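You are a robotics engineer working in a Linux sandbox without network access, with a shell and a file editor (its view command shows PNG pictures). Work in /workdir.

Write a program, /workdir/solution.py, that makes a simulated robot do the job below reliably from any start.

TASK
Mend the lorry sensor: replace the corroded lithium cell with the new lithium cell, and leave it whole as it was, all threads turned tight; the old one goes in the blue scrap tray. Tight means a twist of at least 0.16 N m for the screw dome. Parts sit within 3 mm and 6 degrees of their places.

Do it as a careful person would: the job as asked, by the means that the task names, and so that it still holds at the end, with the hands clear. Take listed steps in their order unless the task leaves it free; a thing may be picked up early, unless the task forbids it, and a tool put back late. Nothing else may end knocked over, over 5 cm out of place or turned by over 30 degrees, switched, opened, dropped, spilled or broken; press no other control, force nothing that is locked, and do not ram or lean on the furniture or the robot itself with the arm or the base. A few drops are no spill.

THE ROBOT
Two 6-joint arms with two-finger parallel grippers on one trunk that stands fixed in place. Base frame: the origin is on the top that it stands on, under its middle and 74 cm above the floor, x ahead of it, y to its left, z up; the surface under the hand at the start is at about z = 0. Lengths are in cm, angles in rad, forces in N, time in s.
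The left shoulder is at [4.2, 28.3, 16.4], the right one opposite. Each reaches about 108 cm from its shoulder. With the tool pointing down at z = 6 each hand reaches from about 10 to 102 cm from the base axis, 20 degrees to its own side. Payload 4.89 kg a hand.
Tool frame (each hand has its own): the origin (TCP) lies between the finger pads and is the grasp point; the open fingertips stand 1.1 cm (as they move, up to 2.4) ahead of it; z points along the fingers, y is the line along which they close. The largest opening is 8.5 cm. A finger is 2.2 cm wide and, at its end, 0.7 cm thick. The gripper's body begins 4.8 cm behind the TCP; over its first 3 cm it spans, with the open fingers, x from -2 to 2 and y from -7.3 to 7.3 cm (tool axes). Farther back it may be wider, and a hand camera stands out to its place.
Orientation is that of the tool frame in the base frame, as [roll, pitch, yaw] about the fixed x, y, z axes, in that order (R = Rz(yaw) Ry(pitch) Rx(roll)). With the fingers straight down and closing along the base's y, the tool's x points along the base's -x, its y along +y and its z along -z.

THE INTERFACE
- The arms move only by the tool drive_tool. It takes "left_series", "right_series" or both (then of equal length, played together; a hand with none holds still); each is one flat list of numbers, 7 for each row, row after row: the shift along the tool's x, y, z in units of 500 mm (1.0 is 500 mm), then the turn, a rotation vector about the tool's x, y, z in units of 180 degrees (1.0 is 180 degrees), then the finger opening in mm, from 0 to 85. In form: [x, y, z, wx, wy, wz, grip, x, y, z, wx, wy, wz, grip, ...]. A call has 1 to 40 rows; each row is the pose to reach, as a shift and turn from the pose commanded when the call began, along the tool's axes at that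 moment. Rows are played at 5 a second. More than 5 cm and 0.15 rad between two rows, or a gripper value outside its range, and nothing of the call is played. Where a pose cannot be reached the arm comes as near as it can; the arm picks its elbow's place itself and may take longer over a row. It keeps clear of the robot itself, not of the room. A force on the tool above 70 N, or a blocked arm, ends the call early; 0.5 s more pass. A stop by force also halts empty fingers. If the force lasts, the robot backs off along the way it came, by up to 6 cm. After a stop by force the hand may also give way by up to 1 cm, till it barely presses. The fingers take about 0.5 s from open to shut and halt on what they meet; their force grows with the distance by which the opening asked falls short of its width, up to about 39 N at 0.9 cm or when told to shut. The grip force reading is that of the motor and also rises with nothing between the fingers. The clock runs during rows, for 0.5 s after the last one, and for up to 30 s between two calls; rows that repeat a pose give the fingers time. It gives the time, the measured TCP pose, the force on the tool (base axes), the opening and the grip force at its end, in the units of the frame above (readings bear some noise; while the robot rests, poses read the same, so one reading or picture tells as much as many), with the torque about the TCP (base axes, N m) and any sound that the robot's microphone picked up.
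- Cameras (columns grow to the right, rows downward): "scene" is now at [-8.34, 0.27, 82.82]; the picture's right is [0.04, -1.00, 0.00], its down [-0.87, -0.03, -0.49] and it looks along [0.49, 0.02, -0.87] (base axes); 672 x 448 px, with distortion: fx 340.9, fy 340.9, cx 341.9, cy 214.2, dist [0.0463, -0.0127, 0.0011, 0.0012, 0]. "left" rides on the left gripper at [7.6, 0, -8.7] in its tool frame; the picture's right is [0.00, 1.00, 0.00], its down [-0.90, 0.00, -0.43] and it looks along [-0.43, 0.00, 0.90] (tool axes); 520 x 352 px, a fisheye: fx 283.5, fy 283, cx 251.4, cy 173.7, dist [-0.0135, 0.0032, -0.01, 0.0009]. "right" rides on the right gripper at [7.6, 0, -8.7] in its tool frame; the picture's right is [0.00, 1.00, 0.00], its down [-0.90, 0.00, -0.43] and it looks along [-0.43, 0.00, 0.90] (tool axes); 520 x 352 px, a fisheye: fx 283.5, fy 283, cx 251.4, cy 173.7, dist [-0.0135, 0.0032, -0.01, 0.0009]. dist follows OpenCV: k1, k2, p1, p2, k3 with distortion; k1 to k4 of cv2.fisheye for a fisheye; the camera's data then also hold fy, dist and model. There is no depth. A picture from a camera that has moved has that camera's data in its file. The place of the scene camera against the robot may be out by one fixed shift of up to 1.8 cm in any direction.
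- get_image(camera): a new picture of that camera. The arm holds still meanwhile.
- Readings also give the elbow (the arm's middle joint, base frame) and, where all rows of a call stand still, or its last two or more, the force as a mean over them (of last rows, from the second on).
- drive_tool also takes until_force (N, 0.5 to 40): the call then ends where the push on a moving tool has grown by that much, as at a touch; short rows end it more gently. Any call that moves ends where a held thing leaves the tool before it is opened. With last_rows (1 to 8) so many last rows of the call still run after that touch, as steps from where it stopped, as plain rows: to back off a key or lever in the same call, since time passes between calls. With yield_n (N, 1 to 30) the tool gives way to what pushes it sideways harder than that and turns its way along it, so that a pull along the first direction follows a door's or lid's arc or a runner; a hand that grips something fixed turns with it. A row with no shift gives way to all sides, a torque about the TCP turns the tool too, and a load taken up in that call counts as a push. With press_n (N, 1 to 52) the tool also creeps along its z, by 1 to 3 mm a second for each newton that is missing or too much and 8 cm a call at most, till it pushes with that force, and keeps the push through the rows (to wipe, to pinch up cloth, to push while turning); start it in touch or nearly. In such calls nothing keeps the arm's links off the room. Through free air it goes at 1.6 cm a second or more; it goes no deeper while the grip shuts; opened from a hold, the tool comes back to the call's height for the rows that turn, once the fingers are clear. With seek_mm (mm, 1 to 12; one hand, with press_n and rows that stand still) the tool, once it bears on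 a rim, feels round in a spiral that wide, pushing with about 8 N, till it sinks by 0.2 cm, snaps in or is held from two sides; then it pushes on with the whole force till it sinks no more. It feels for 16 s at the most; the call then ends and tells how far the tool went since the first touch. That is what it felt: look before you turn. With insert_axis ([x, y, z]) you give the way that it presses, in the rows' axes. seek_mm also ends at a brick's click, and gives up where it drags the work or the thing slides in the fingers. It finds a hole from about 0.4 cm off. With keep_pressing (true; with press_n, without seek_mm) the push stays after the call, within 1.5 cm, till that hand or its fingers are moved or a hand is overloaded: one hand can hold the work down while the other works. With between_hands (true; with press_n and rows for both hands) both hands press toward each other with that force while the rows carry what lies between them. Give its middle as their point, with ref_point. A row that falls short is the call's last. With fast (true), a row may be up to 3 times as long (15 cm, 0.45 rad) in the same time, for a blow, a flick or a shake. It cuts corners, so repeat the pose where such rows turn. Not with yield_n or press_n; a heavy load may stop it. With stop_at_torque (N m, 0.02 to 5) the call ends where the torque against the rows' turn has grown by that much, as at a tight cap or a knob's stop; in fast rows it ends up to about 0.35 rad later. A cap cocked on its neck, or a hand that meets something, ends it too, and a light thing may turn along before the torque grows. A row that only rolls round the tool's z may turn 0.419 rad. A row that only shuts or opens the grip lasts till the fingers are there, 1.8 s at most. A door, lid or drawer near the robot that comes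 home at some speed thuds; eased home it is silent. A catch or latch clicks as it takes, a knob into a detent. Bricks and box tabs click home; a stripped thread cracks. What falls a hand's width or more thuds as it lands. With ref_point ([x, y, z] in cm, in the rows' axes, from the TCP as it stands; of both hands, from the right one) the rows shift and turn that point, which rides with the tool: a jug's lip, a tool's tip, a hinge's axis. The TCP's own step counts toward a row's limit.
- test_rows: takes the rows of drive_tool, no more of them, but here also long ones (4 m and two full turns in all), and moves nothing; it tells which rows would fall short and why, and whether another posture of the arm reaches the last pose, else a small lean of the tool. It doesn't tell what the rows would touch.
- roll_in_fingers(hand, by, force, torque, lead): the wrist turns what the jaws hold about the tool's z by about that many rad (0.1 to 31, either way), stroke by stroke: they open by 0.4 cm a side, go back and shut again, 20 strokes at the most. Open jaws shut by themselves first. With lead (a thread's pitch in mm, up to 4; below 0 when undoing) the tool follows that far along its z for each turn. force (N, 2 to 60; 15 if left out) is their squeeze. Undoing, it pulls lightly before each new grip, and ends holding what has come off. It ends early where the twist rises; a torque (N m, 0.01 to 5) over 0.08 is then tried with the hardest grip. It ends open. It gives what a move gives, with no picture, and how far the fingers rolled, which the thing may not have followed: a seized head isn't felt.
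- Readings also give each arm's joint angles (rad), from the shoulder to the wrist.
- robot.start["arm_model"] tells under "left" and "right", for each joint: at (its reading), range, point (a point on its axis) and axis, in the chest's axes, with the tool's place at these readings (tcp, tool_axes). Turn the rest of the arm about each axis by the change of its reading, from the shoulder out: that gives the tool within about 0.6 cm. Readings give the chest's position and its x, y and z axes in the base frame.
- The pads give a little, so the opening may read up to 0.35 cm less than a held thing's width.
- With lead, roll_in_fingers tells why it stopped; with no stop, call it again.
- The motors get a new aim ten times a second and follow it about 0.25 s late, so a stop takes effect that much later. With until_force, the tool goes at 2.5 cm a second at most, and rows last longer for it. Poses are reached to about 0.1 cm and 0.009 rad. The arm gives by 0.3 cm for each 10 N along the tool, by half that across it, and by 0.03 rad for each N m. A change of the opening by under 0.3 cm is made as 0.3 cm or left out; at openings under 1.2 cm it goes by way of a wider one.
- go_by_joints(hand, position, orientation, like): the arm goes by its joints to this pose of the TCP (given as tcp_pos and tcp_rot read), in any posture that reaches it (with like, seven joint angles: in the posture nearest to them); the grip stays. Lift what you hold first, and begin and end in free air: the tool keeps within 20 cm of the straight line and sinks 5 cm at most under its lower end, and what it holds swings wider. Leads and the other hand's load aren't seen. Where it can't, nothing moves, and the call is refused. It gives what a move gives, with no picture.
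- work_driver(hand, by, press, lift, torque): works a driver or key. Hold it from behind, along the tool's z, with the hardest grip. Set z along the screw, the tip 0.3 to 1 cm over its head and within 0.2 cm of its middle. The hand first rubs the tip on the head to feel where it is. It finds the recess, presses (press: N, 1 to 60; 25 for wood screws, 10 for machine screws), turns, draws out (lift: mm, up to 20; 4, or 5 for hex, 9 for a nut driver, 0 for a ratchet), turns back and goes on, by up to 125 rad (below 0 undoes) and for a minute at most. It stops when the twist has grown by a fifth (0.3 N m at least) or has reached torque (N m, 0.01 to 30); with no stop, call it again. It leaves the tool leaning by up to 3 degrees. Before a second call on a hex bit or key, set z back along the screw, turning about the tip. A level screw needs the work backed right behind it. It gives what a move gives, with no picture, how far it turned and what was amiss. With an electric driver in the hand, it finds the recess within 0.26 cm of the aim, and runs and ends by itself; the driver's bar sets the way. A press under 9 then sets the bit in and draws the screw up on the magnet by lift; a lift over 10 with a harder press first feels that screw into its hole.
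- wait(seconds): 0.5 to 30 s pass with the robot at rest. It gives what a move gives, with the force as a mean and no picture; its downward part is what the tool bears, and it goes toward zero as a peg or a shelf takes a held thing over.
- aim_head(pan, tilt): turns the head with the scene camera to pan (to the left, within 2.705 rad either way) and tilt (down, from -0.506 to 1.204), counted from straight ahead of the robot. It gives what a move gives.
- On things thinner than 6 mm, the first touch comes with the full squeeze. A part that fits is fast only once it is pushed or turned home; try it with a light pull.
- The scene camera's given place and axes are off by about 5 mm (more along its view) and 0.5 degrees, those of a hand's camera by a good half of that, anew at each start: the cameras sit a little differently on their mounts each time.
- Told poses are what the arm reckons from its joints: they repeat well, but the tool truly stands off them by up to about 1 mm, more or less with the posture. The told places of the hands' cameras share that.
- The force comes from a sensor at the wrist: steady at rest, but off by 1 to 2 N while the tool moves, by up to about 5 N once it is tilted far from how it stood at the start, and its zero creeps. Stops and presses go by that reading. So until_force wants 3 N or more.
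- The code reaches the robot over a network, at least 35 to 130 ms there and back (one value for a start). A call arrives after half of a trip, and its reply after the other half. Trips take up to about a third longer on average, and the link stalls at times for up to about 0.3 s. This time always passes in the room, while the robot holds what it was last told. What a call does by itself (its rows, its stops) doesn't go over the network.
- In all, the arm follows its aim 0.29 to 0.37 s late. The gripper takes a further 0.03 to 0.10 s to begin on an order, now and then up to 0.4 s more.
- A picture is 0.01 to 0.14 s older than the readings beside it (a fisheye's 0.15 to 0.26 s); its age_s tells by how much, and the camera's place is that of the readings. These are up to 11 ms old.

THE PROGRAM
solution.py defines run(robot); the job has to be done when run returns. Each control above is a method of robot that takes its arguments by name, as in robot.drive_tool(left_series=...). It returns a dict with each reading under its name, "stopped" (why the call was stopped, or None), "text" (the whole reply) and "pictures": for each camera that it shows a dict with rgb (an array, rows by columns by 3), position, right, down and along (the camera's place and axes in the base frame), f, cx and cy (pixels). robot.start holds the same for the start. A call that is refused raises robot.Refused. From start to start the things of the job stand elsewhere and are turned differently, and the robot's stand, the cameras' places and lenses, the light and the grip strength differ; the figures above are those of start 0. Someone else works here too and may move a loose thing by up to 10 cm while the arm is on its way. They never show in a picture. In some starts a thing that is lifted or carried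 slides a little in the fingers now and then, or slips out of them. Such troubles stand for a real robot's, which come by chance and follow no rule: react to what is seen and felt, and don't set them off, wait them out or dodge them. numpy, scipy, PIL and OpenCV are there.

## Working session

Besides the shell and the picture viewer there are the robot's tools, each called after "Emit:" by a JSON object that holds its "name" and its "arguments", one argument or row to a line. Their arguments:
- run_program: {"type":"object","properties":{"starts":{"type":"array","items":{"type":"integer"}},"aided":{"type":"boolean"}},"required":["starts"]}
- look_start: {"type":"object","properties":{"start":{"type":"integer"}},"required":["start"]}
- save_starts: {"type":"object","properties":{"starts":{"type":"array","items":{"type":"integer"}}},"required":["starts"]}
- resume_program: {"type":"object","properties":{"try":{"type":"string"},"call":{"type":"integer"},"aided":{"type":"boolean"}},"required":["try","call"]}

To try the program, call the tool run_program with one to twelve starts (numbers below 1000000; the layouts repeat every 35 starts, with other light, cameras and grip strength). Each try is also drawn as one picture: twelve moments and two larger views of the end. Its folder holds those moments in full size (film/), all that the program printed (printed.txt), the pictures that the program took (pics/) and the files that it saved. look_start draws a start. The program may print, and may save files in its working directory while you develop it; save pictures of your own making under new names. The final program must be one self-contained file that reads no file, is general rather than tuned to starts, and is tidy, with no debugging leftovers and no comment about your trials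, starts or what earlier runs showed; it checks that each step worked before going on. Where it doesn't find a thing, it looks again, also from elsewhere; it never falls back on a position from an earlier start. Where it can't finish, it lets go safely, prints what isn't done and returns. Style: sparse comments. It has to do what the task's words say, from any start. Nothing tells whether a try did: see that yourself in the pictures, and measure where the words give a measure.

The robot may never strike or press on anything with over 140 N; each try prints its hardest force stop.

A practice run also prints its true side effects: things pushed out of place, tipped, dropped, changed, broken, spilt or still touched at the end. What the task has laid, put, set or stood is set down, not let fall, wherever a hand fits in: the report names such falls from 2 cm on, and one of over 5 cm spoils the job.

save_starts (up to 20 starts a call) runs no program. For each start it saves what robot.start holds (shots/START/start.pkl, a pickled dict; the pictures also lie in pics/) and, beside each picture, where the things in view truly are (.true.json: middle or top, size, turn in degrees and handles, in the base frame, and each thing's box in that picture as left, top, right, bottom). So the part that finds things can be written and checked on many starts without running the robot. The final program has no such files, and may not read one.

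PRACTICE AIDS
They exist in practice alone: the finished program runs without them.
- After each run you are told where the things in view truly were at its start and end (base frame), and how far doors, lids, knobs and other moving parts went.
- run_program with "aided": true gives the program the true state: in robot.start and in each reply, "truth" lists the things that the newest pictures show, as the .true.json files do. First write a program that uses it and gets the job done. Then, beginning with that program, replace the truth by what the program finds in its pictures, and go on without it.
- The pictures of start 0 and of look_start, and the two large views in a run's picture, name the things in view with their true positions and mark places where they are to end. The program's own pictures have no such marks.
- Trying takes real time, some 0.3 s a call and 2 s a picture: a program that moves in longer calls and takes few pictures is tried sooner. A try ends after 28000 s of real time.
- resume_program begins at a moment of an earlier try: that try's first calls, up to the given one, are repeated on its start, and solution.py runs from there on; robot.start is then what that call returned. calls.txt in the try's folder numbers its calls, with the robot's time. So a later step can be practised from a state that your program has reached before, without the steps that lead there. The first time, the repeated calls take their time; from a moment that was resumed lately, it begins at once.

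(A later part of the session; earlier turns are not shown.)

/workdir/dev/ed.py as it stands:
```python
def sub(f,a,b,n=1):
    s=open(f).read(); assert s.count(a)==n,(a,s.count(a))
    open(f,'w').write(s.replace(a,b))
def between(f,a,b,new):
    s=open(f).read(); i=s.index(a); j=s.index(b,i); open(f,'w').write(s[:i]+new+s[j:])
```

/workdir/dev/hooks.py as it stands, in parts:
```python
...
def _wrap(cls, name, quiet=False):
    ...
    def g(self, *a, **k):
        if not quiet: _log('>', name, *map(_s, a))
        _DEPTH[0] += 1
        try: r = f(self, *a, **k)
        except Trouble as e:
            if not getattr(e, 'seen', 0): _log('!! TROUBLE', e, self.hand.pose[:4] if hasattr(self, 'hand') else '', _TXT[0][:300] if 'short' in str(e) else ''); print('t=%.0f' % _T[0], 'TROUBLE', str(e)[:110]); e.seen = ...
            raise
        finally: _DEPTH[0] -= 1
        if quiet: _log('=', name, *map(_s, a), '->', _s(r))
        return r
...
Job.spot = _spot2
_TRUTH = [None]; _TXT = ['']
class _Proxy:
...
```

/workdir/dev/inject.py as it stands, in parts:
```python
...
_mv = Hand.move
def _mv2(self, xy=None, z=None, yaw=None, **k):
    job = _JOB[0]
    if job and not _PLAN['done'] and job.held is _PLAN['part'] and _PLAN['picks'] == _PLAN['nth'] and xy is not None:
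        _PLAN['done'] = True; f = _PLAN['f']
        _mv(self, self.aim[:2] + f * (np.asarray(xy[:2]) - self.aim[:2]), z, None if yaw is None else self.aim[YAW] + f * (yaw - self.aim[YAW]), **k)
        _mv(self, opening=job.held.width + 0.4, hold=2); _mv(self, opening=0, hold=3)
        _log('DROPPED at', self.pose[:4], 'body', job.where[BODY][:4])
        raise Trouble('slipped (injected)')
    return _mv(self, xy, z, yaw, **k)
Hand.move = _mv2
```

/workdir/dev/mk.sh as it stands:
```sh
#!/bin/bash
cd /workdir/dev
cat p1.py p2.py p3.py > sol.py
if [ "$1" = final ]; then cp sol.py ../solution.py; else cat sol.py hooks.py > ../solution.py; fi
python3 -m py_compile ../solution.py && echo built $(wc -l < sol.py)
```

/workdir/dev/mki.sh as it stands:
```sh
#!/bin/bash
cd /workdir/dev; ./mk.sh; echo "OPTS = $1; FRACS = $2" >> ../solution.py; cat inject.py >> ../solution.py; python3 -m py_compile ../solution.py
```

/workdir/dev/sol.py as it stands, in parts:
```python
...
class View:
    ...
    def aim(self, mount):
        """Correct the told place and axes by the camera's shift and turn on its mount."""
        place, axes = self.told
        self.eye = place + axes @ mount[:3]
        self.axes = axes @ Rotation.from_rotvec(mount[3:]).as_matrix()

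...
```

Emit:
{"name": "run_program", "arguments": {
  "starts": [200,201,202,203,204,205,206,207,208,209,210,211],
  "aided": true
}}

```text
start 200: the program crashed; ended at 6 s after 4 calls; force stops 0; side effects: none; picture: runs/022_start200/film.png
truly, at the start (base frame, cm): lorry sensor body middle [29.8, 17.0, 3.2], turned -137.0 degrees; new lithium cell middle [39.0, -6.0, 2.3], turned -90.0 degrees; screw dome middle [29.8, 17.0, 4.4], turned -137.0 degrees; blue scrap tray top [31.0, -17.0, 1.5], turned -90.0 degrees; lorry sensor leaflet middle [59.8, 9.0, 13.3], turned -90.0 degrees; scrap tray middle [31.0, -17.0, 2.3], turned -90.0 degrees; green parts board middle [33.0, 9.0, 1.0], turned -90.0 degrees
truly, at the end (base frame, cm): lorry sensor body middle [29.8, 17.0, 3.2], turned -137.0 degrees; new lithium cell middle [39.0, -6.0, 2.3], turned -90.0 degrees; screw dome middle [29.8, 17.0, 4.4], turned -137.0 degrees; blue scrap tray top [31.0, -17.0, 1.5], turned -90.0 degrees; scrap tray middle [31.0, -17.0, 2.3], turned -90.0 degrees; green parts board middle [33.0, 9.0, 1.0], turned -90.0 degrees; lorry sensor leaflet middle [59.8, 9.0, 13.3], turned -90.0 degrees
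INJECT radio board pick 1 at 0.7
t=6 pics 0
Traceback (most recent call last):
  File "solution.py", line 1004, in run
    try: _run(_Proxy(robot))
         ~~~~^^^^^^^^^^^^^^^
  File "solution.py", line 922, in run
    job.persist(*step)
    ~~~~~~~~~~~^^^^^^^
  File "solution.py", line 759, in persist
    if step(*args):
       ~~~~^^^^^^^
  File "solution.py", line 768, in prepare
    self.survey([BODY, TRAY, NEW_CELL])
    ~~~~~~~~~~~^^^^^^^^^^^^^^^^^^^^^^^^
  File "solution.py", line 953, in g
    try: r = f(self, *a, **k)
             ~^^^^^^^^^^^^^^^
  File "solution.py", line 537, in survey
    self.hand.move(self.board + (dx, dy), z, 0.0, 8.5)
    ~~~~~~~~~~~~~~^^^^^^^^^^^^^^^^^^^^^^^^^^^^^^^^^^^^
TypeError: _mv2() takes from 1 to 4 positional arguments but 5 were given

start 201: the program crashed; ended at 5 s after 4 calls; force stops 0; side effects: none; picture: runs/022_start201/film.png
truly, at the start (base frame, cm): lorry sensor body middle [36.8, 20.7, 3.2], turned -127.0 degrees; new lithium cell middle [39.0, -1.0, 2.3], turned -90.0 degrees; screw dome middle [36.8, 20.7, 4.4], turned -127.0 degrees; blue scrap tray top [31.0, -12.0, 1.5], turned -90.0 degrees; lorry sensor leaflet middle [59.8, 14.0, 13.3], turned -90.0 degrees; scrap tray middle [31.0, -12.0, 2.3], turned -90.0 degrees; green parts board middle [33.0, 14.0, 1.0], turned -90.0 degrees
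truly, at the end (base frame, cm): lorry sensor body middle [36.8, 20.7, 3.2], turned -127.0 degrees; new lithium cell middle [39.0, -1.0, 2.3], turned -90.0 degrees; screw dome middle [36.8, 20.7, 4.4], turned -127.0 degrees; blue scrap tray top [31.0, -12.0, 1.5], turned -90.0 degrees; scrap tray middle [31.0, -12.0, 2.3], turned -90.0 degrees; green parts board middle [33.0, 14.0, 1.0], turned -90.0 degrees; lorry sensor leaflet middle [59.8, 14.0, 13.3], turned -90.0 degrees
INJECT radio board pick 2 at 1.0
t=5 pics 0
Traceback (most recent call last):
  File "solution.py", line 1004, in run
    try: _run(_Proxy(robot))
         ~~~~^^^^^^^^^^^^^^^
  File "solution.py", line 922, in run
    job.persist(*step)
    ~~~~~~~~~~~^^^^^^^
  File "solution.py", line 759, in persist
    if step(*args):
       ~~~~^^^^^^^
  File "solution.py", line 768, in prepare
    self.survey([BODY, TRAY, NEW_CELL])
    ~~~~~~~~~~~^^^^^^^^^^^^^^^^^^^^^^^^
  File "solution.py", line 953, in g
    try: r = f(self, *a, **k)
             ~^^^^^^^^^^^^^^^
  File "solution.py", line 537, in survey
    self.hand.move(self.board + (dx, dy), z, 0.0, 8.5)
    ~~~~~~~~~~~~~~^^^^^^^^^^^^^^^^^^^^^^^^^^^^^^^^^^^^
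TypeError: _mv2() takes from 1 to 4 positional arguments but 5 were given

start 202: the program crashed; ended at 5 s after 4 calls; force stops 0; side effects: none; picture: runs/022_start202/film.png
truly, at the start (base frame, cm): lorry sensor body middle [42.5, 14.1, 3.2], turned -60.0 degrees; new lithium cell middle [39.0, -1.0, 2.3], turned -90.0 degrees; screw dome middle [42.5, 14.1, 4.4], turned -60.0 degrees; blue scrap tray top [29.3, -2.2, 1.5], turned -153.0 degrees; lorry sensor leaflet middle [59.8, 14.0, 13.3], turned -90.0 degrees; scrap tray middle [29.3, -2.2, 2.3], turned -153.0 degrees; green parts board middle [33.0, 14.0, 1.0], turned -90.0 degrees
truly, at the end (base frame, cm): lorry sensor body middle [42.5, 14.1, 3.2], turned -60.0 degrees; new lithium cell middle [39.0, -1.0, 2.3], turned -90.0 degrees; screw dome middle [42.5, 14.1, 4.4], turned -60.0 degrees; blue scrap tray top [29.3, -2.2, 1.5], turned -153.0 degrees; scrap tray middle [29.3, -2.2, 2.3], turned -153.0 degrees; green parts board middle [33.0, 14.0, 1.0], turned -90.0 degrees; lorry sensor leaflet middle [59.8, 14.0, 13.3], turned -90.0 degrees
INJECT cell clamp pick 2 at 0.5
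t=5 pics 0
Traceback (most recent call last):
  File "solution.py", line 1004, in run
    try: _run(_Proxy(robot))
         ~~~~^^^^^^^^^^^^^^^
  File "solution.py", line 922, in run
    job.persist(*step)
    ~~~~~~~~~~~^^^^^^^
  File "solution.py", line 759, in persist
    if step(*args):
       ~~~~^^^^^^^
  File "solution.py", line 768, in prepare
    self.survey([BODY, TRAY, NEW_CELL])
    ~~~~~~~~~~~^^^^^^^^^^^^^^^^^^^^^^^^
  File "solution.py", line 953, in g
    try: r = f(self, *a, **k)
             ~^^^^^^^^^^^^^^^
  File "solution.py", line 537, in survey
    self.hand.move(self.board + (dx, dy), z, 0.0, 8.5)
    ~~~~~~~~~~~~~~^^^^^^^^^^^^^^^^^^^^^^^^^^^^^^^^^^^^
TypeError: _mv2() takes from 1 to 4 positional arguments but 5 were given

start 203: the program crashed; ended at 5 s after 4 calls; force stops 0; side effects: none; picture: runs/022_start203/film.png
truly, at the start (base frame, cm): lorry sensor body middle [29.5, 19.5, 3.2], turned -53.0 degrees; new lithium cell middle [39.0, -1.0, 2.3], turned -90.0 degrees; screw dome middle [29.5, 19.5, 4.4], turned -53.0 degrees; blue scrap tray top [31.0, -12.0, 1.5], turned -90.0 degrees; lorry sensor leaflet middle [60.2, 12.2, 13.3], turned -90.0 degrees; scrap tray middle [31.0, -12.0, 2.3], turned -90.0 degrees; green parts board middle [33.0, 14.0, 1.0], turned -90.0 degrees
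truly, at the end (base frame, cm): lorry sensor body middle [29.5, 19.5, 3.2], turned -53.0 degrees; new lithium cell middle [39.0, -1.0, 2.3], turned -90.0 degrees; screw dome middle [29.5, 19.5, 4.4], turned -53.0 degrees; blue scrap tray top [31.0, -12.0, 1.5], turned -90.0 degrees; scrap tray middle [31.0, -12.0, 2.3], turned -90.0 degrees; green parts board middle [33.0, 14.0, 1.0], turned -90.0 degrees; lorry sensor leaflet middle [60.2, 12.2, 13.3], turned -90.0 degrees
INJECT radio board pick 1 at 0.7
t=5 pics 0
Traceback (most recent call last):
  File "solution.py", line 1004, in run
    try: _run(_Proxy(robot))
         ~~~~^^^^^^^^^^^^^^^
  File "solution.py", line 922, in run
    job.persist(*step)
    ~~~~~~~~~~~^^^^^^^
  File "solution.py", line 759, in persist
    if step(*args):
       ~~~~^^^^^^^
  File "solution.py", line 768, in prepare
    self.survey([BODY, TRAY, NEW_CELL])
    ~~~~~~~~~~~^^^^^^^^^^^^^^^^^^^^^^^^
  File "solution.py", line 953, in g
    try: r = f(self, *a, **k)
             ~^^^^^^^^^^^^^^^
  File "solution.py", line 537, in survey
    self.hand.move(self.board + (dx, dy), z, 0.0, 8.5)
    ~~~~~~~~~~~~~~^^^^^^^^^^^^^^^^^^^^^^^^^^^^^^^^^^^^
TypeError: _mv2() takes from 1 to 4 positional arguments but 5 were given

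start 204: the program crashed; ended at 7 s after 4 calls; force stops 0; side effects: none; picture: runs/022_start204/film.png
truly, at the start (base frame, cm): lorry sensor body middle [29.6, -0.6, 3.2], turned -143.0 degrees; new lithium cell middle [37.8, -9.3, 2.3], turned -90.0 degrees; screw dome middle [29.6, -0.6, 4.4], turned -143.0 degrees; blue scrap tray top [29.8, -20.3, 1.5], turned -90.0 degrees; lorry sensor leaflet middle [59.8, 9.0, 13.3], turned -90.0 degrees; green parts board middle [31.7, 5.7, 1.0], turned -90.0 degrees
truly, at the end (base frame, cm): lorry sensor body middle [29.6, -0.6, 3.2], turned -143.0 degrees; new lithium cell middle [37.8, -9.3, 2.3], turned -90.0 degrees; screw dome middle [29.6, -0.6, 4.4], turned -143.0 degrees; blue scrap tray top [29.8, -20.3, 1.5], turned -90.0 degrees; scrap tray middle [29.8, -20.3, 2.3], turned -90.0 degrees
INJECT cell clamp pick 2 at 1.0
t=7 pics 0
Traceback (most recent call last):
  File "solution.py", line 1004, in run
    try: _run(_Proxy(robot))
         ~~~~^^^^^^^^^^^^^^^
  File "solution.py", line 922, in run
    job.persist(*step)
    ~~~~~~~~~~~^^^^^^^
  File "solution.py", line 759, in persist
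    if step(*args):
       ~~~~^^^^^^^
  File "solution.py", line 768, in prepare
    self.survey([BODY, TRAY, NEW_CELL])
    ~~~~~~~~~~~^^^^^^^^^^^^^^^^^^^^^^^^
  File "solution.py", line 953, in g
    try: r = f(self, *a, **k)
             ~^^^^^^^^^^^^^^^
  File "solution.py", line 537, in survey
    self.hand.move(self.board + (dx, dy), z, 0.0, 8.5)
    ~~~~~~~~~~~~~~^^^^^^^^^^^^^^^^^^^^^^^^^^^^^^^^^^^^
TypeError: _mv2() takes from 1 to 4 positional arguments but 5 were given

start 205: the program crashed; ended at 7 s after 4 calls; force stops 0; side effects: none; picture: runs/022_start205/film.png
truly, at the start (base frame, cm): lorry sensor body middle [27.9, -2.9, 3.2], turned -127.0 degrees; new lithium cell middle [38.4, -5.1, 2.3], turned -90.0 degrees; screw dome middle [27.9, -2.9, 4.4], turned -127.0 degrees; blue scrap tray top [30.4, -16.1, 1.5], turned -90.0 degrees; lorry sensor leaflet middle [59.8, 9.0, 13.3], turned -90.0 degrees; green parts board middle [32.4, 9.9, 1.0], turned -90.0 degrees
truly, at the end (base frame, cm): lorry sensor body middle [27.9, -2.9, 3.2], turned -127.0 degrees; new lithium cell middle [38.4, -5.1, 2.3], turned -90.0 degrees; screw dome middle [27.9, -2.9, 4.4], turned -127.0 degrees; blue scrap tray top [30.4, -16.1, 1.5], turned -90.0 degrees; scrap tray middle [30.4, -16.1, 2.3], turned -90.0 degrees
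INJECT screw dome pick 1 at 0.7
t=6 pics 0
Traceback (most recent call last):
  File "solution.py", line 1004, in run
    try: _run(_Proxy(robot))
         ~~~~^^^^^^^^^^^^^^^
  File "solution.py", line 922, in run
    job.persist(*step)
    ~~~~~~~~~~~^^^^^^^
  File "solution.py", line 759, in persist
    if step(*args):
       ~~~~^^^^^^^
  File "solution.py", line 768, in prepare
    self.survey([BODY, TRAY, NEW_CELL])
    ~~~~~~~~~~~^^^^^^^^^^^^^^^^^^^^^^^^
  File "solution.py", line 953, in g
    try: r = f(self, *a, **k)
             ~^^^^^^^^^^^^^^^
  File "solution.py", line 537, in survey
    self.hand.move(self.board + (dx, dy), z, 0.0, 8.5)
    ~~~~~~~~~~~~~~^^^^^^^^^^^^^^^^^^^^^^^^^^^^^^^^^^^^
TypeError: _mv2() takes from 1 to 4 positional arguments but 5 were given

start 206: the program crashed; ended at 6 s after 4 calls; force stops 0; side effects: none; picture: runs/022_start206/film.png
truly, at the start (base frame, cm): lorry sensor body middle [29.2, 12.4, 3.2], turned -55.0 degrees; new lithium cell middle [39.0, -6.0, 2.3], turned -90.0 degrees; screw dome middle [29.2, 12.4, 4.4], turned -55.0 degrees; blue scrap tray top [31.0, -17.0, 1.5], turned -90.0 degrees; lorry sensor leaflet middle [59.9, 6.5, 13.3], turned -90.0 degrees; scrap tray middle [31.0, -17.0, 2.3], turned -90.0 degrees; green parts board middle [33.0, 9.0, 1.0], turned -90.0 degrees
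truly, at the end (base frame, cm): lorry sensor body middle [29.2, 12.4, 3.2], turned -55.0 degrees; new lithium cell middle [39.0, -6.0, 2.3], turned -90.0 degrees; screw dome middle [29.2, 12.4, 4.4], turned -55.0 degrees; blue scrap tray top [31.0, -17.0, 1.5], turned -90.0 degrees; scrap tray middle [31.0, -17.0, 2.3], turned -90.0 degrees; lorry sensor leaflet middle [59.9, 6.5, 13.3], turned -90.0 degrees; green parts board middle [33.0, 9.0, 1.0], turned -90.0 degrees
INJECT new cell pick 1 at 0.15
t=6 pics 0
Traceback (most recent call last):
  File "solution.py", line 1004, in run
    try: _run(_Proxy(robot))
         ~~~~^^^^^^^^^^^^^^^
  File "solution.py", line 922, in run
    job.persist(*step)
    ~~~~~~~~~~~^^^^^^^
  File "solution.py", line 759, in persist
    if step(*args):
       ~~~~^^^^^^^
  File "solution.py", line 768, in prepare
    self.survey([BODY, TRAY, NEW_CELL])
    ~~~~~~~~~~~^^^^^^^^^^^^^^^^^^^^^^^^
  File "solution.py", line 953, in g
    try: r = f(self, *a, **k)
             ~^^^^^^^^^^^^^^^
  File "solution.py", line 537, in survey
    self.hand.move(self.board + (dx, dy), z, 0.0, 8.5)
    ~~~~~~~~~~~~~~^^^^^^^^^^^^^^^^^^^^^^^^^^^^^^^^^^^^
TypeError: _mv2() takes from 1 to 4 positional arguments but 5 were given

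start 207: the program crashed; ended at 6 s after 4 calls; force stops 0; side effects: none; picture: runs/022_start207/film.png
truly, at the start (base frame, cm): lorry sensor body middle [33.2, 14.6, 3.2], turned -34.0 degrees; new lithium cell middle [39.0, -6.0, 2.3], turned -90.0 degrees; screw dome middle [33.2, 14.6, 4.4], turned -34.0 degrees; blue scrap tray top [29.4, -4.8, 1.5], turned 117.0 degrees; lorry sensor leaflet middle [60.2, 7.9, 13.3], turned -90.0 degrees; scrap tray middle [29.4, -4.8, 2.3], turned 117.0 degrees; green parts board middle [33.0, 9.0, 1.0], turned -90.0 degrees
truly, at the end (base frame, cm): lorry sensor body middle [33.2, 14.6, 3.2], turned -34.0 degrees; new lithium cell middle [39.0, -6.0, 2.3], turned -90.0 degrees; screw dome middle [33.2, 14.6, 4.4], turned -34.0 degrees; blue scrap tray top [29.4, -4.8, 1.5], turned 117.0 degrees; scrap tray middle [29.4, -4.8, 2.3], turned 117.0 degrees; green parts board middle [33.0, 9.0, 1.0], turned -90.0 degrees; lorry sensor leaflet middle [60.2, 7.9, 13.3], turned -90.0 degrees
INJECT screw dome pick 1 at 0.85
t=6 pics 0
Traceback (most recent call last):
  File "solution.py", line 1004, in run
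    try: _run(_Proxy(robot))
         ~~~~^^^^^^^^^^^^^^^
  File "solution.py", line 922, in run
    job.persist(*step)
    ~~~~~~~~~~~^^^^^^^
  File "solution.py", line 759, in persist
    if step(*args):
       ~~~~^^^^^^^
  File "solution.py", line 768, in prepare
    self.survey([BODY, TRAY, NEW_CELL])
    ~~~~~~~~~~~^^^^^^^^^^^^^^^^^^^^^^^^
  File "solution.py", line 953, in g
    try: r = f(self, *a, **k)
             ~^^^^^^^^^^^^^^^
  File "solution.py", line 537, in survey
    self.hand.move(self.board + (dx, dy), z, 0.0, 8.5)
    ~~~~~~~~~~~~~~^^^^^^^^^^^^^^^^^^^^^^^^^^^^^^^^^^^^
TypeError: _mv2() takes from 1 to 4 positional arguments but 5 were given

start 208: the program crashed; ended at 6 s after 4 calls; force stops 0; side effects: none; picture: runs/022_start208/film.png
truly, at the start (base frame, cm): lorry sensor body middle [39.0, 8.8, 3.2], turned -110.0 degrees; new lithium cell middle [38.4, -1.6, 2.3], turned -90.0 degrees; screw dome middle [39.0, 8.8, 4.4], turned -110.0 degrees; blue scrap tray top [30.3, -12.5, 1.5], turned -90.0 degrees; lorry sensor leaflet middle [59.9, 7.7, 13.3], turned -90.0 degrees; scrap tray middle [30.3, -12.5, 2.3], turned -90.0 degrees; green parts board middle [32.5, 13.4, 1.0], turned -90.0 degrees
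truly, at the end (base frame, cm): lorry sensor body middle [39.0, 8.8, 3.2], turned -110.0 degrees; new lithium cell middle [38.4, -1.6, 2.3], turned -90.0 degrees; screw dome middle [39.0, 8.8, 4.4], turned -110.0 degrees; blue scrap tray top [30.3, -12.5, 1.5], turned -90.0 degrees; scrap tray middle [30.3, -12.5, 2.3], turned -90.0 degrees; lorry sensor leaflet middle [59.9, 7.7, 13.3], turned -90.0 degrees; green parts board middle [32.5, 13.4, 1.0], turned -90.0 degrees
INJECT corroded cell pick 1 at 0.3
t=6 pics 0
Traceback (most recent call last):
  File "solution.py", line 1004, in run
    try: _run(_Proxy(robot))
         ~~~~^^^^^^^^^^^^^^^
  File "solution.py", line 922, in run
    job.persist(*step)
    ~~~~~~~~~~~^^^^^^^
  File "solution.py", line 759, in persist
    if step(*args):
       ~~~~^^^^^^^
  File "solution.py", line 768, in prepare
    self.survey([BODY, TRAY, NEW_CELL])
    ~~~~~~~~~~~^^^^^^^^^^^^^^^^^^^^^^^^
  File "solution.py", line 953, in g
    try: r = f(self, *a, **k)
             ~^^^^^^^^^^^^^^^
  File "solution.py", line 537, in survey
    self.hand.move(self.board + (dx, dy), z, 0.0, 8.5)
    ~~~~~~~~~~~~~~^^^^^^^^^^^^^^^^^^^^^^^^^^^^^^^^^^^^
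TypeError: _mv2() takes from 1 to 4 positional arguments but 5 were given

start 209: the program crashed; ended at 6 s after 4 calls; force stops 0; side effects: none; picture: runs/022_start209/film.png
truly, at the start (base frame, cm): lorry sensor body middle [40.2, -1.5, 3.2], turned -98.0 degrees; new lithium cell middle [38.2, -13.1, 2.3], turned -91.0 degrees; screw dome middle [40.2, -1.5, 4.4], turned -98.0 degrees; blue scrap tray top [30.1, -24.1, 1.5], turned -91.0 degrees; lorry sensor leaflet middle [59.8, 4.0, 13.3], turned -90.0 degrees; green parts board middle [32.4, 1.9, 1.0], turned -91.0 degrees
truly, at the end (base frame, cm): lorry sensor body middle [40.2, -1.5, 3.2], turned -98.0 degrees; new lithium cell middle [38.2, -13.1, 2.3], turned -91.0 degrees; screw dome middle [40.2, -1.5, 4.4], turned -98.0 degrees; blue scrap tray top [30.1, -24.1, 1.5], turned -91.0 degrees; scrap tray middle [30.1, -24.1, 2.3], turned -91.0 degrees
INJECT corroded cell pick 1 at 1.0
t=6 pics 0
Traceback (most recent call last):
  File "solution.py", line 1004, in run
    try: _run(_Proxy(robot))
         ~~~~^^^^^^^^^^^^^^^
  File "solution.py", line 922, in run
    job.persist(*step)
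    ~~~~~~~~~~~^^^^^^^
  File "solution.py", line 759, in persist
    if step(*args):
       ~~~~^^^^^^^
  File "solution.py", line 768, in prepare
    self.survey([BODY, TRAY, NEW_CELL])
    ~~~~~~~~~~~^^^^^^^^^^^^^^^^^^^^^^^^
  File "solution.py", line 953, in g
    try: r = f(self, *a, **k)
             ~^^^^^^^^^^^^^^^
  File "solution.py", line 537, in survey
    self.hand.move(self.board + (dx, dy), z, 0.0, 8.5)
    ~~~~~~~~~~~~~~^^^^^^^^^^^^^^^^^^^^^^^^^^^^^^^^^^^^
TypeError: _mv2() takes from 1 to 4 positional arguments but 5 were given

start 210: the program crashed; ended at 7 s after 4 calls; force stops 0; side effects: none; picture: runs/022_start210/film.png
truly, at the start (base frame, cm): lorry sensor body middle [26.9, -1.4, 3.2], turned -105.0 degrees; new lithium cell middle [37.8, -7.0, 2.3], turned -90.0 degrees; screw dome middle [26.9, -1.4, 4.4], turned -105.0 degrees; blue scrap tray top [29.8, -18.0, 1.5], turned -90.0 degrees; lorry sensor leaflet middle [59.9, 4.7, 13.3], turned -90.0 degrees; scrap tray middle [29.8, -18.0, 2.3], turned -90.0 degrees; green parts board middle [31.9, 8.0, 1.0], turned -90.0 degrees
truly, at the end (base frame, cm): lorry sensor body middle [26.9, -1.4, 3.2], turned -105.0 degrees; new lithium cell middle [37.8, -7.0, 2.3], turned -90.0 degrees; screw dome middle [26.9, -1.4, 4.4], turned -105.0 degrees; blue scrap tray top [29.8, -18.0, 1.5], turned -90.0 degrees; scrap tray middle [29.8, -18.0, 2.3], turned -90.0 degrees
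INJECT cell clamp pick 1 at 0.7
t=7 pics 0
Traceback (most recent call last):
  File "solution.py", line 1004, in run
    try: _run(_Proxy(robot))
         ~~~~^^^^^^^^^^^^^^^
  File "solution.py", line 922, in run
    job.persist(*step)
    ~~~~~~~~~~~^^^^^^^
  File "solution.py", line 759, in persist
    if step(*args):
       ~~~~^^^^^^^
  File "solution.py", line 768, in prepare
    self.survey([BODY, TRAY, NEW_CELL])
    ~~~~~~~~~~~^^^^^^^^^^^^^^^^^^^^^^^^
  File "solution.py", line 953, in g
    try: r = f(self, *a, **k)
             ~^^^^^^^^^^^^^^^
  File "solution.py", line 537, in survey
    self.hand.move(self.board + (dx, dy), z, 0.0, 8.5)
    ~~~~~~~~~~~~~~^^^^^^^^^^^^^^^^^^^^^^^^^^^^^^^^^^^^
TypeError: _mv2() takes from 1 to 4 positional arguments but 5 were given

start 211: the program crashed; ended at 6 s after 4 calls; force stops 0; side effects: none; picture: runs/022_start211/film.png
truly, at the start (base frame, cm): lorry sensor body middle [38.8, 8.1, 3.2], turned -129.0 degrees; new lithium cell middle [36.9, -4.1, 2.3], turned -89.0 degrees; screw dome middle [38.8, 8.1, 4.4], turned -129.0 degrees; blue scrap tray top [29.1, -15.2, 1.5], turned -89.0 degrees; lorry sensor leaflet middle [59.8, 9.0, 13.3], turned -90.0 degrees; green parts board middle [30.7, 10.8, 1.0], turned -89.0 degrees; scrap tray middle [29.1, -15.2, 2.3], turned -89.0 degrees
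truly, at the end (base frame, cm): lorry sensor body middle [38.8, 8.1, 3.2], turned -129.0 degrees; new lithium cell middle [36.9, -4.1, 2.3], turned -89.0 degrees; screw dome middle [38.8, 8.1, 4.4], turned -129.0 degrees; blue scrap tray top [29.1, -15.2, 1.5], turned -89.0 degrees; scrap tray middle [29.1, -15.2, 2.3], turned -89.0 degrees; lorry sensor leaflet middle [59.8, 9.0, 13.3], turned -90.0 degrees; green parts board middle [30.7, 10.8, 1.0], turned -89.0 degrees
INJECT radio board pick 2 at 0.85
t=6 pics 0
Traceback (most recent call last):
  File "solution.py", line 1004, in run
    try: _run(_Proxy(robot))
         ~~~~^^^^^^^^^^^^^^^
  File "solution.py", line 922, in run
    job.persist(*step)
    ~~~~~~~~~~~^^^^^^^
  File "solution.py", line 759, in persist
    if step(*args):
       ~~~~^^^^^^^
  File "solution.py", line 768, in prepare
    self.survey([BODY, TRAY, NEW_CELL])
    ~~~~~~~~~~~^^^^^^^^^^^^^^^^^^^^^^^^
  File "solution.py", line 953, in g
    try: r = f(self, *a, **k)
             ~^^^^^^^^^^^^^^^
  File "solution.py", line 537, in survey
    self.hand.move(self.board + (dx, dy), z, 0.0, 8.5)
    ~~~~~~~~~~~~~~^^^^^^^^^^^^^^^^^^^^^^^^^^^^^^^^^^^^
TypeError: _mv2() takes from 1 to 4 positional arguments but 5 were given
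```

```bash
cd /workdir/dev && python3 - <<'E'
from ed import *
sub('inject.py',"def _mv2(self, xy=None, z=None, yaw=None, **k):","def _mv2(self, xy=None, z=None, yaw=None, opening=None, **k):")
sub('inject.py',"return _mv(self, xy, z, yaw, **k)","return _mv(self, xy, z, yaw, opening, **k)")
sub('inject.py',"        _mv(self, opening=job.held.width + 0.4, hold=2); _mv(self, opening=0, hold=3)\n","        d = np.asarray(xy[:2]) - self.aim[:2]; d *= min(1, 4 / (np.linalg.norm(d) + 1e-6)) * (f > 0)\n        _mv(self, self.aim[:2] + d, opening=job.held.width + 0.4, step=2.0, hold=1); _mv(self, opening=0, hold=3)\n")
sub('hooks.py',"    finally:\n        print('t=%.0f' % _T[0], 'pics'","    except Exception as e:\n        import traceback; print('CRASH', repr(e)[:100], [(x.name, x.lineno) for x in traceback.extract_tb(e.__traceback__)][-2:])\n    finally:\n        print('t=%.0f' % _T[0], 'pics'")
sub('hooks.py',"print('t=%.0f' % _T[0], 'TROUBLE', str(e)[:110]); e.seen = 1","e.seen = 1; _TR.append(str(e)[:110]); _TR.count(_TR[-1]) < 3 and print('t=%.0f' % _T[0], 'TROUBLE', _TR[-1])")
sub('hooks.py',"_TRUTH = [None];","_TR = []; _TRUTH = [None];")
E
./mki.sh "[(DOME,1),(DOME,2),(RADIO,1),(RADIO,2),(CLAMP,1),(CLAMP,2),(OLD_CELL,1),(NEW_CELL,1)]" "[0,0.15,0.3,0.5,0.7,0.85,1]"
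```

```text
built 933
```

Emit:
{"name": "run_program", "arguments": {
  "starts": [200,201,202,204,205,206,208,209],
  "aided": true
}}

```text
start 200: the program ran to its end; ended at 432 s after 289 calls; force stops 0; side effects: none; picture: runs/023_start200/film.png
truly, at the start (base frame, cm): lorry sensor body middle [29.8, 17.0, 3.2], turned -137.0 degrees; new lithium cell middle [39.0, -6.0, 2.3], turned -90.0 degrees; screw dome middle [29.8, 17.0, 4.4], turned -137.0 degrees; blue scrap tray top [31.0, -17.0, 1.5], turned -90.0 degrees; lorry sensor leaflet middle [59.8, 9.0, 13.3], turned -90.0 degrees; scrap tray middle [31.0, -17.0, 2.3], turned -90.0 degrees; green parts board middle [33.0, 9.0, 1.0], turned -90.0 degrees
truly, at the end (base frame, cm): lorry sensor body middle [29.8, 17.1, 3.2], turned -133.0 degrees; new lithium cell middle [29.7, 17.1, 3.5], turned -132.0 degrees; screw dome middle [29.8, 17.1, 4.4], turned -80.0 degrees; corroded lithium cell middle [31.0, -17.0, 1.9], turned -136.0 degrees; blue scrap tray top [31.0, -17.0, 1.5], turned -90.0 degrees; scrap tray middle [31.0, -17.0, 2.3], turned -90.0 degrees; green parts board middle [33.0, 9.0, 1.0], turned -90.0 degrees; lorry sensor leaflet middle [59.8, 9.0, 13.3], turned -90.0 degrees
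INJECT radio board pick 1 at 0.7
t=150 TROUBLE slipped (injected)
The sensor is mended and the corroded cell is in the tray.
t=432 pics 63

start 201: the program ran to its end; ended at 452 s after 287 calls; force stops 0; side effects: none; picture: runs/023_start201/film.png
truly, at the start (base frame, cm): lorry sensor body middle [36.8, 20.7, 3.2], turned -127.0 degrees; new lithium cell middle [39.0, -1.0, 2.3], turned -90.0 degrees; screw dome middle [36.8, 20.7, 4.4], turned -127.0 degrees; blue scrap tray top [31.0, -12.0, 1.5], turned -90.0 degrees; lorry sensor leaflet middle [59.8, 14.0, 13.3], turned -90.0 degrees; scrap tray middle [31.0, -12.0, 2.3], turned -90.0 degrees; green parts board middle [33.0, 14.0, 1.0], turned -90.0 degrees
truly, at the end (base frame, cm): lorry sensor body middle [36.8, 20.9, 3.2], turned -123.0 degrees; new lithium cell middle [36.8, 20.9, 3.5], turned -123.0 degrees; screw dome middle [36.8, 20.9, 4.4], turned -89.0 degrees; corroded lithium cell middle [31.0, -12.1, 1.9], turned -126.0 degrees; blue scrap tray top [31.0, -12.0, 1.5], turned -90.0 degrees; scrap tray middle [31.0, -12.0, 2.3], turned -90.0 degrees; green parts board middle [33.0, 14.0, 1.0], turned -90.0 degrees; lorry sensor leaflet middle [59.8, 14.0, 13.3], turned -90.0 degrees
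INJECT radio board pick 2 at 1.0
t=319 TROUBLE slipped (injected)
The sensor is mended and the corroded cell is in the tray.
t=452 pics 62

start 202: the program ran to its end; ended at 501 s after 325 calls; force stops 0; side effects: none; picture: runs/023_start202/film.png
truly, at the start (base frame, cm): lorry sensor body middle [42.5, 14.1, 3.2], turned -60.0 degrees; new lithium cell middle [39.0, -1.0, 2.3], turned -90.0 degrees; screw dome middle [42.5, 14.1, 4.4], turned -60.0 degrees; blue scrap tray top [29.3, -2.2, 1.5], turned -153.0 degrees; lorry sensor leaflet middle [59.8, 14.0, 13.3], turned -90.0 degrees; scrap tray middle [29.3, -2.2, 2.3], turned -153.0 degrees; green parts board middle [33.0, 14.0, 1.0], turned -90.0 degrees
truly, at the end (base frame, cm): lorry sensor body middle [42.4, 14.1, 3.2], turned -58.0 degrees; new lithium cell middle [42.4, 14.0, 3.5], turned 1.0 degrees; screw dome middle [42.4, 14.1, 4.4], turned 101.0 degrees; corroded lithium cell middle [29.3, -2.4, 1.9], turned -60.0 degrees; blue scrap tray top [29.3, -2.2, 1.5], turned -153.0 degrees; scrap tray middle [29.3, -2.2, 2.3], turned -153.0 degrees; green parts board middle [33.0, 14.0, 1.0], turned -90.0 degrees; lorry sensor leaflet middle [59.8, 14.0, 13.3], turned -90.0 degrees
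INJECT cell clamp pick 2 at 0.5
t=286 TROUBLE slipped (injected)
The sensor is mended and the corroded cell is in the tray.
t=501 pics 72

start 204: the program ran to its end; ended at 430 s after 288 calls; force stops 0; side effects: none; picture: runs/023_start204/film.png
truly, at the start (base frame, cm): lorry sensor body middle [29.6, -0.6, 3.2], turned -143.0 degrees; new lithium cell middle [37.8, -9.3, 2.3], turned -90.0 degrees; screw dome middle [29.6, -0.6, 4.4], turned -143.0 degrees; blue scrap tray top [29.8, -20.3, 1.5], turned -90.0 degrees; lorry sensor leaflet middle [59.8, 9.0, 13.3], turned -90.0 degrees; green parts board middle [31.7, 5.7, 1.0], turned -90.0 degrees
truly, at the end (base frame, cm): lorry sensor body middle [29.7, -0.5, 3.2], turned -141.0 degrees; new lithium cell middle [29.7, -0.6, 3.5], turned -112.0 degrees; screw dome middle [29.7, -0.5, 4.4], turned -93.0 degrees; corroded lithium cell middle [30.0, -20.4, 1.9], turned -143.0 degrees; blue scrap tray top [29.8, -20.3, 1.5], turned -90.0 degrees; scrap tray middle [29.8, -20.3, 2.3], turned -90.0 degrees; green parts board middle [31.7, 5.7, 1.0], turned -90.0 degrees; lorry sensor leaflet middle [59.8, 9.0, 13.3], turned -90.0 degrees
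INJECT cell clamp pick 2 at 1.0
t=278 TROUBLE slipped (injected)
The sensor is mended and the corroded cell is in the tray.
t=430 pics 62

start 205: the program ran to its end; ended at 466 s after 311 calls; force stops 0; side effects: none; picture: runs/023_start205/film.png
truly, at the start (base frame, cm): lorry sensor body middle [27.9, -2.9, 3.2], turned -127.0 degrees; new lithium cell middle [38.4, -5.1, 2.3], turned -90.0 degrees; screw dome middle [27.9, -2.9, 4.4], turned -127.0 degrees; blue scrap tray top [30.4, -16.1, 1.5], turned -90.0 degrees; lorry sensor leaflet middle [59.8, 9.0, 13.3], turned -90.0 degrees; green parts board middle [32.4, 9.9, 1.0], turned -90.0 degrees
truly, at the end (base frame, cm): lorry sensor body middle [27.8, -2.7, 3.2], turned -125.0 degrees; new lithium cell middle [27.8, -2.6, 3.5], turned -126.0 degrees; screw dome middle [27.8, -2.7, 4.4], turned -31.0 degrees; corroded lithium cell middle [30.3, -16.1, 1.9], turned -127.0 degrees; blue scrap tray top [30.4, -16.1, 1.5], turned -90.0 degrees; scrap tray middle [30.4, -16.1, 2.3], turned -90.0 degrees; green parts board middle [32.4, 9.9, 1.0], turned -90.0 degrees; lorry sensor leaflet middle [59.8, 9.0, 13.3], turned -90.0 degrees
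INJECT screw dome pick 1 at 0.7
t=125 TROUBLE slipped (injected)
The sensor is mended and the corroded cell is in the tray.
t=466 pics 68

start 206: the program ran to its end; ended at 487 s after 317 calls; force stops 0; side effects: none; picture: runs/023_start206/film.png
truly, at the start (base frame, cm): lorry sensor body middle [29.2, 12.4, 3.2], turned -55.0 degrees; new lithium cell middle [39.0, -6.0, 2.3], turned -90.0 degrees; screw dome middle [29.2, 12.4, 4.4], turned -55.0 degrees; blue scrap tray top [31.0, -17.0, 1.5], turned -90.0 degrees; lorry sensor leaflet middle [59.9, 6.5, 13.3], turned -90.0 degrees; scrap tray middle [31.0, -17.0, 2.3], turned -90.0 degrees; green parts board middle [33.0, 9.0, 1.0], turned -90.0 degrees
truly, at the end (base frame, cm): lorry sensor body middle [29.2, 12.8, 3.2], turned -51.0 degrees; new lithium cell middle [29.1, 12.8, 3.5], turned -45.0 degrees; screw dome middle [29.2, 12.8, 4.4], turned 114.0 degrees; corroded lithium cell middle [30.8, -17.1, 1.9], turned -54.0 degrees; blue scrap tray top [31.0, -17.0, 1.5], turned -90.0 degrees; scrap tray middle [31.0, -17.0, 2.3], turned -90.0 degrees; green parts board middle [33.0, 9.0, 1.0], turned -90.0 degrees; lorry sensor leaflet middle [59.9, 6.5, 13.3], turned -90.0 degrees
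INJECT new cell pick 1 at 0.15
t=255 TROUBLE slipped (injected)
The sensor is mended and the corroded cell is in the tray.
t=487 pics 69

start 208: the program ran to its end; ended at 491 s after 322 calls; force stops 0; side effects: none; picture: runs/023_start208/film.png
truly, at the start (base frame, cm): lorry sensor body middle [39.0, 8.8, 3.2], turned -110.0 degrees; new lithium cell middle [38.4, -1.6, 2.3], turned -90.0 degrees; screw dome middle [39.0, 8.8, 4.4], turned -110.0 degrees; blue scrap tray top [30.3, -12.5, 1.5], turned -90.0 degrees; lorry sensor leaflet middle [59.9, 7.7, 13.3], turned -90.0 degrees; scrap tray middle [30.3, -12.5, 2.3], turned -90.0 degrees; green parts board middle [32.5, 13.4, 1.0], turned -90.0 degrees
truly, at the end (base frame, cm): lorry sensor body middle [39.0, 8.8, 3.2], turned -106.0 degrees; new lithium cell middle [39.0, 8.8, 3.5], turned -105.0 degrees; screw dome middle [39.0, 8.8, 4.4], turned -52.0 degrees; corroded lithium cell middle [30.4, -12.6, 1.9], turned 82.0 degrees; blue scrap tray top [30.3, -12.5, 1.5], turned -90.0 degrees; scrap tray middle [30.3, -12.5, 2.3], turned -90.0 degrees; green parts board middle [32.5, 13.4, 1.0], turned -90.0 degrees; lorry sensor leaflet middle [59.9, 7.7, 13.3], turned -90.0 degrees
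INJECT corroded cell pick 1 at 0.3
t=214 TROUBLE slipped (injected)
The sensor is mended and the corroded cell is in the tray.
t=491 pics 71

start 209: the program ran to its end; ended at 484 s after 318 calls; force stops 0; side effects: none; picture: runs/023_start209/film.png
truly, at the start (base frame, cm): lorry sensor body middle [40.2, -1.5, 3.2], turned -98.0 degrees; new lithium cell middle [38.2, -13.1, 2.3], turned -91.0 degrees; screw dome middle [40.2, -1.5, 4.4], turned -98.0 degrees; blue scrap tray top [30.1, -24.1, 1.5], turned -91.0 degrees; lorry sensor leaflet middle [59.8, 4.0, 13.3], turned -90.0 degrees; green parts board middle [32.4, 1.9, 1.0], turned -91.0 degrees
truly, at the end (base frame, cm): lorry sensor body middle [40.3, -1.3, 3.2], turned -96.0 degrees; new lithium cell middle [40.3, -1.3, 3.5], turned -96.0 degrees; screw dome middle [40.3, -1.3, 4.4], turned -10.0 degrees; corroded lithium cell middle [29.6, -24.1, 1.9], turned -96.0 degrees; blue scrap tray top [30.1, -24.0, 1.5], turned -91.0 degrees; scrap tray middle [30.1, -24.0, 2.3], turned -91.0 degrees; green parts board middle [32.4, 1.9, 1.0], turned -91.0 degrees; lorry sensor leaflet middle [59.8, 4.0, 13.3], turned -90.0 degrees
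INJECT corroded cell pick 1 at 1.0
t=217 TROUBLE slipped (injected)
t=278 TROUBLE the cell clamp has slid in the fingers
The sensor is mended and the corroded cell is in the tray.
t=484 pics 69
```

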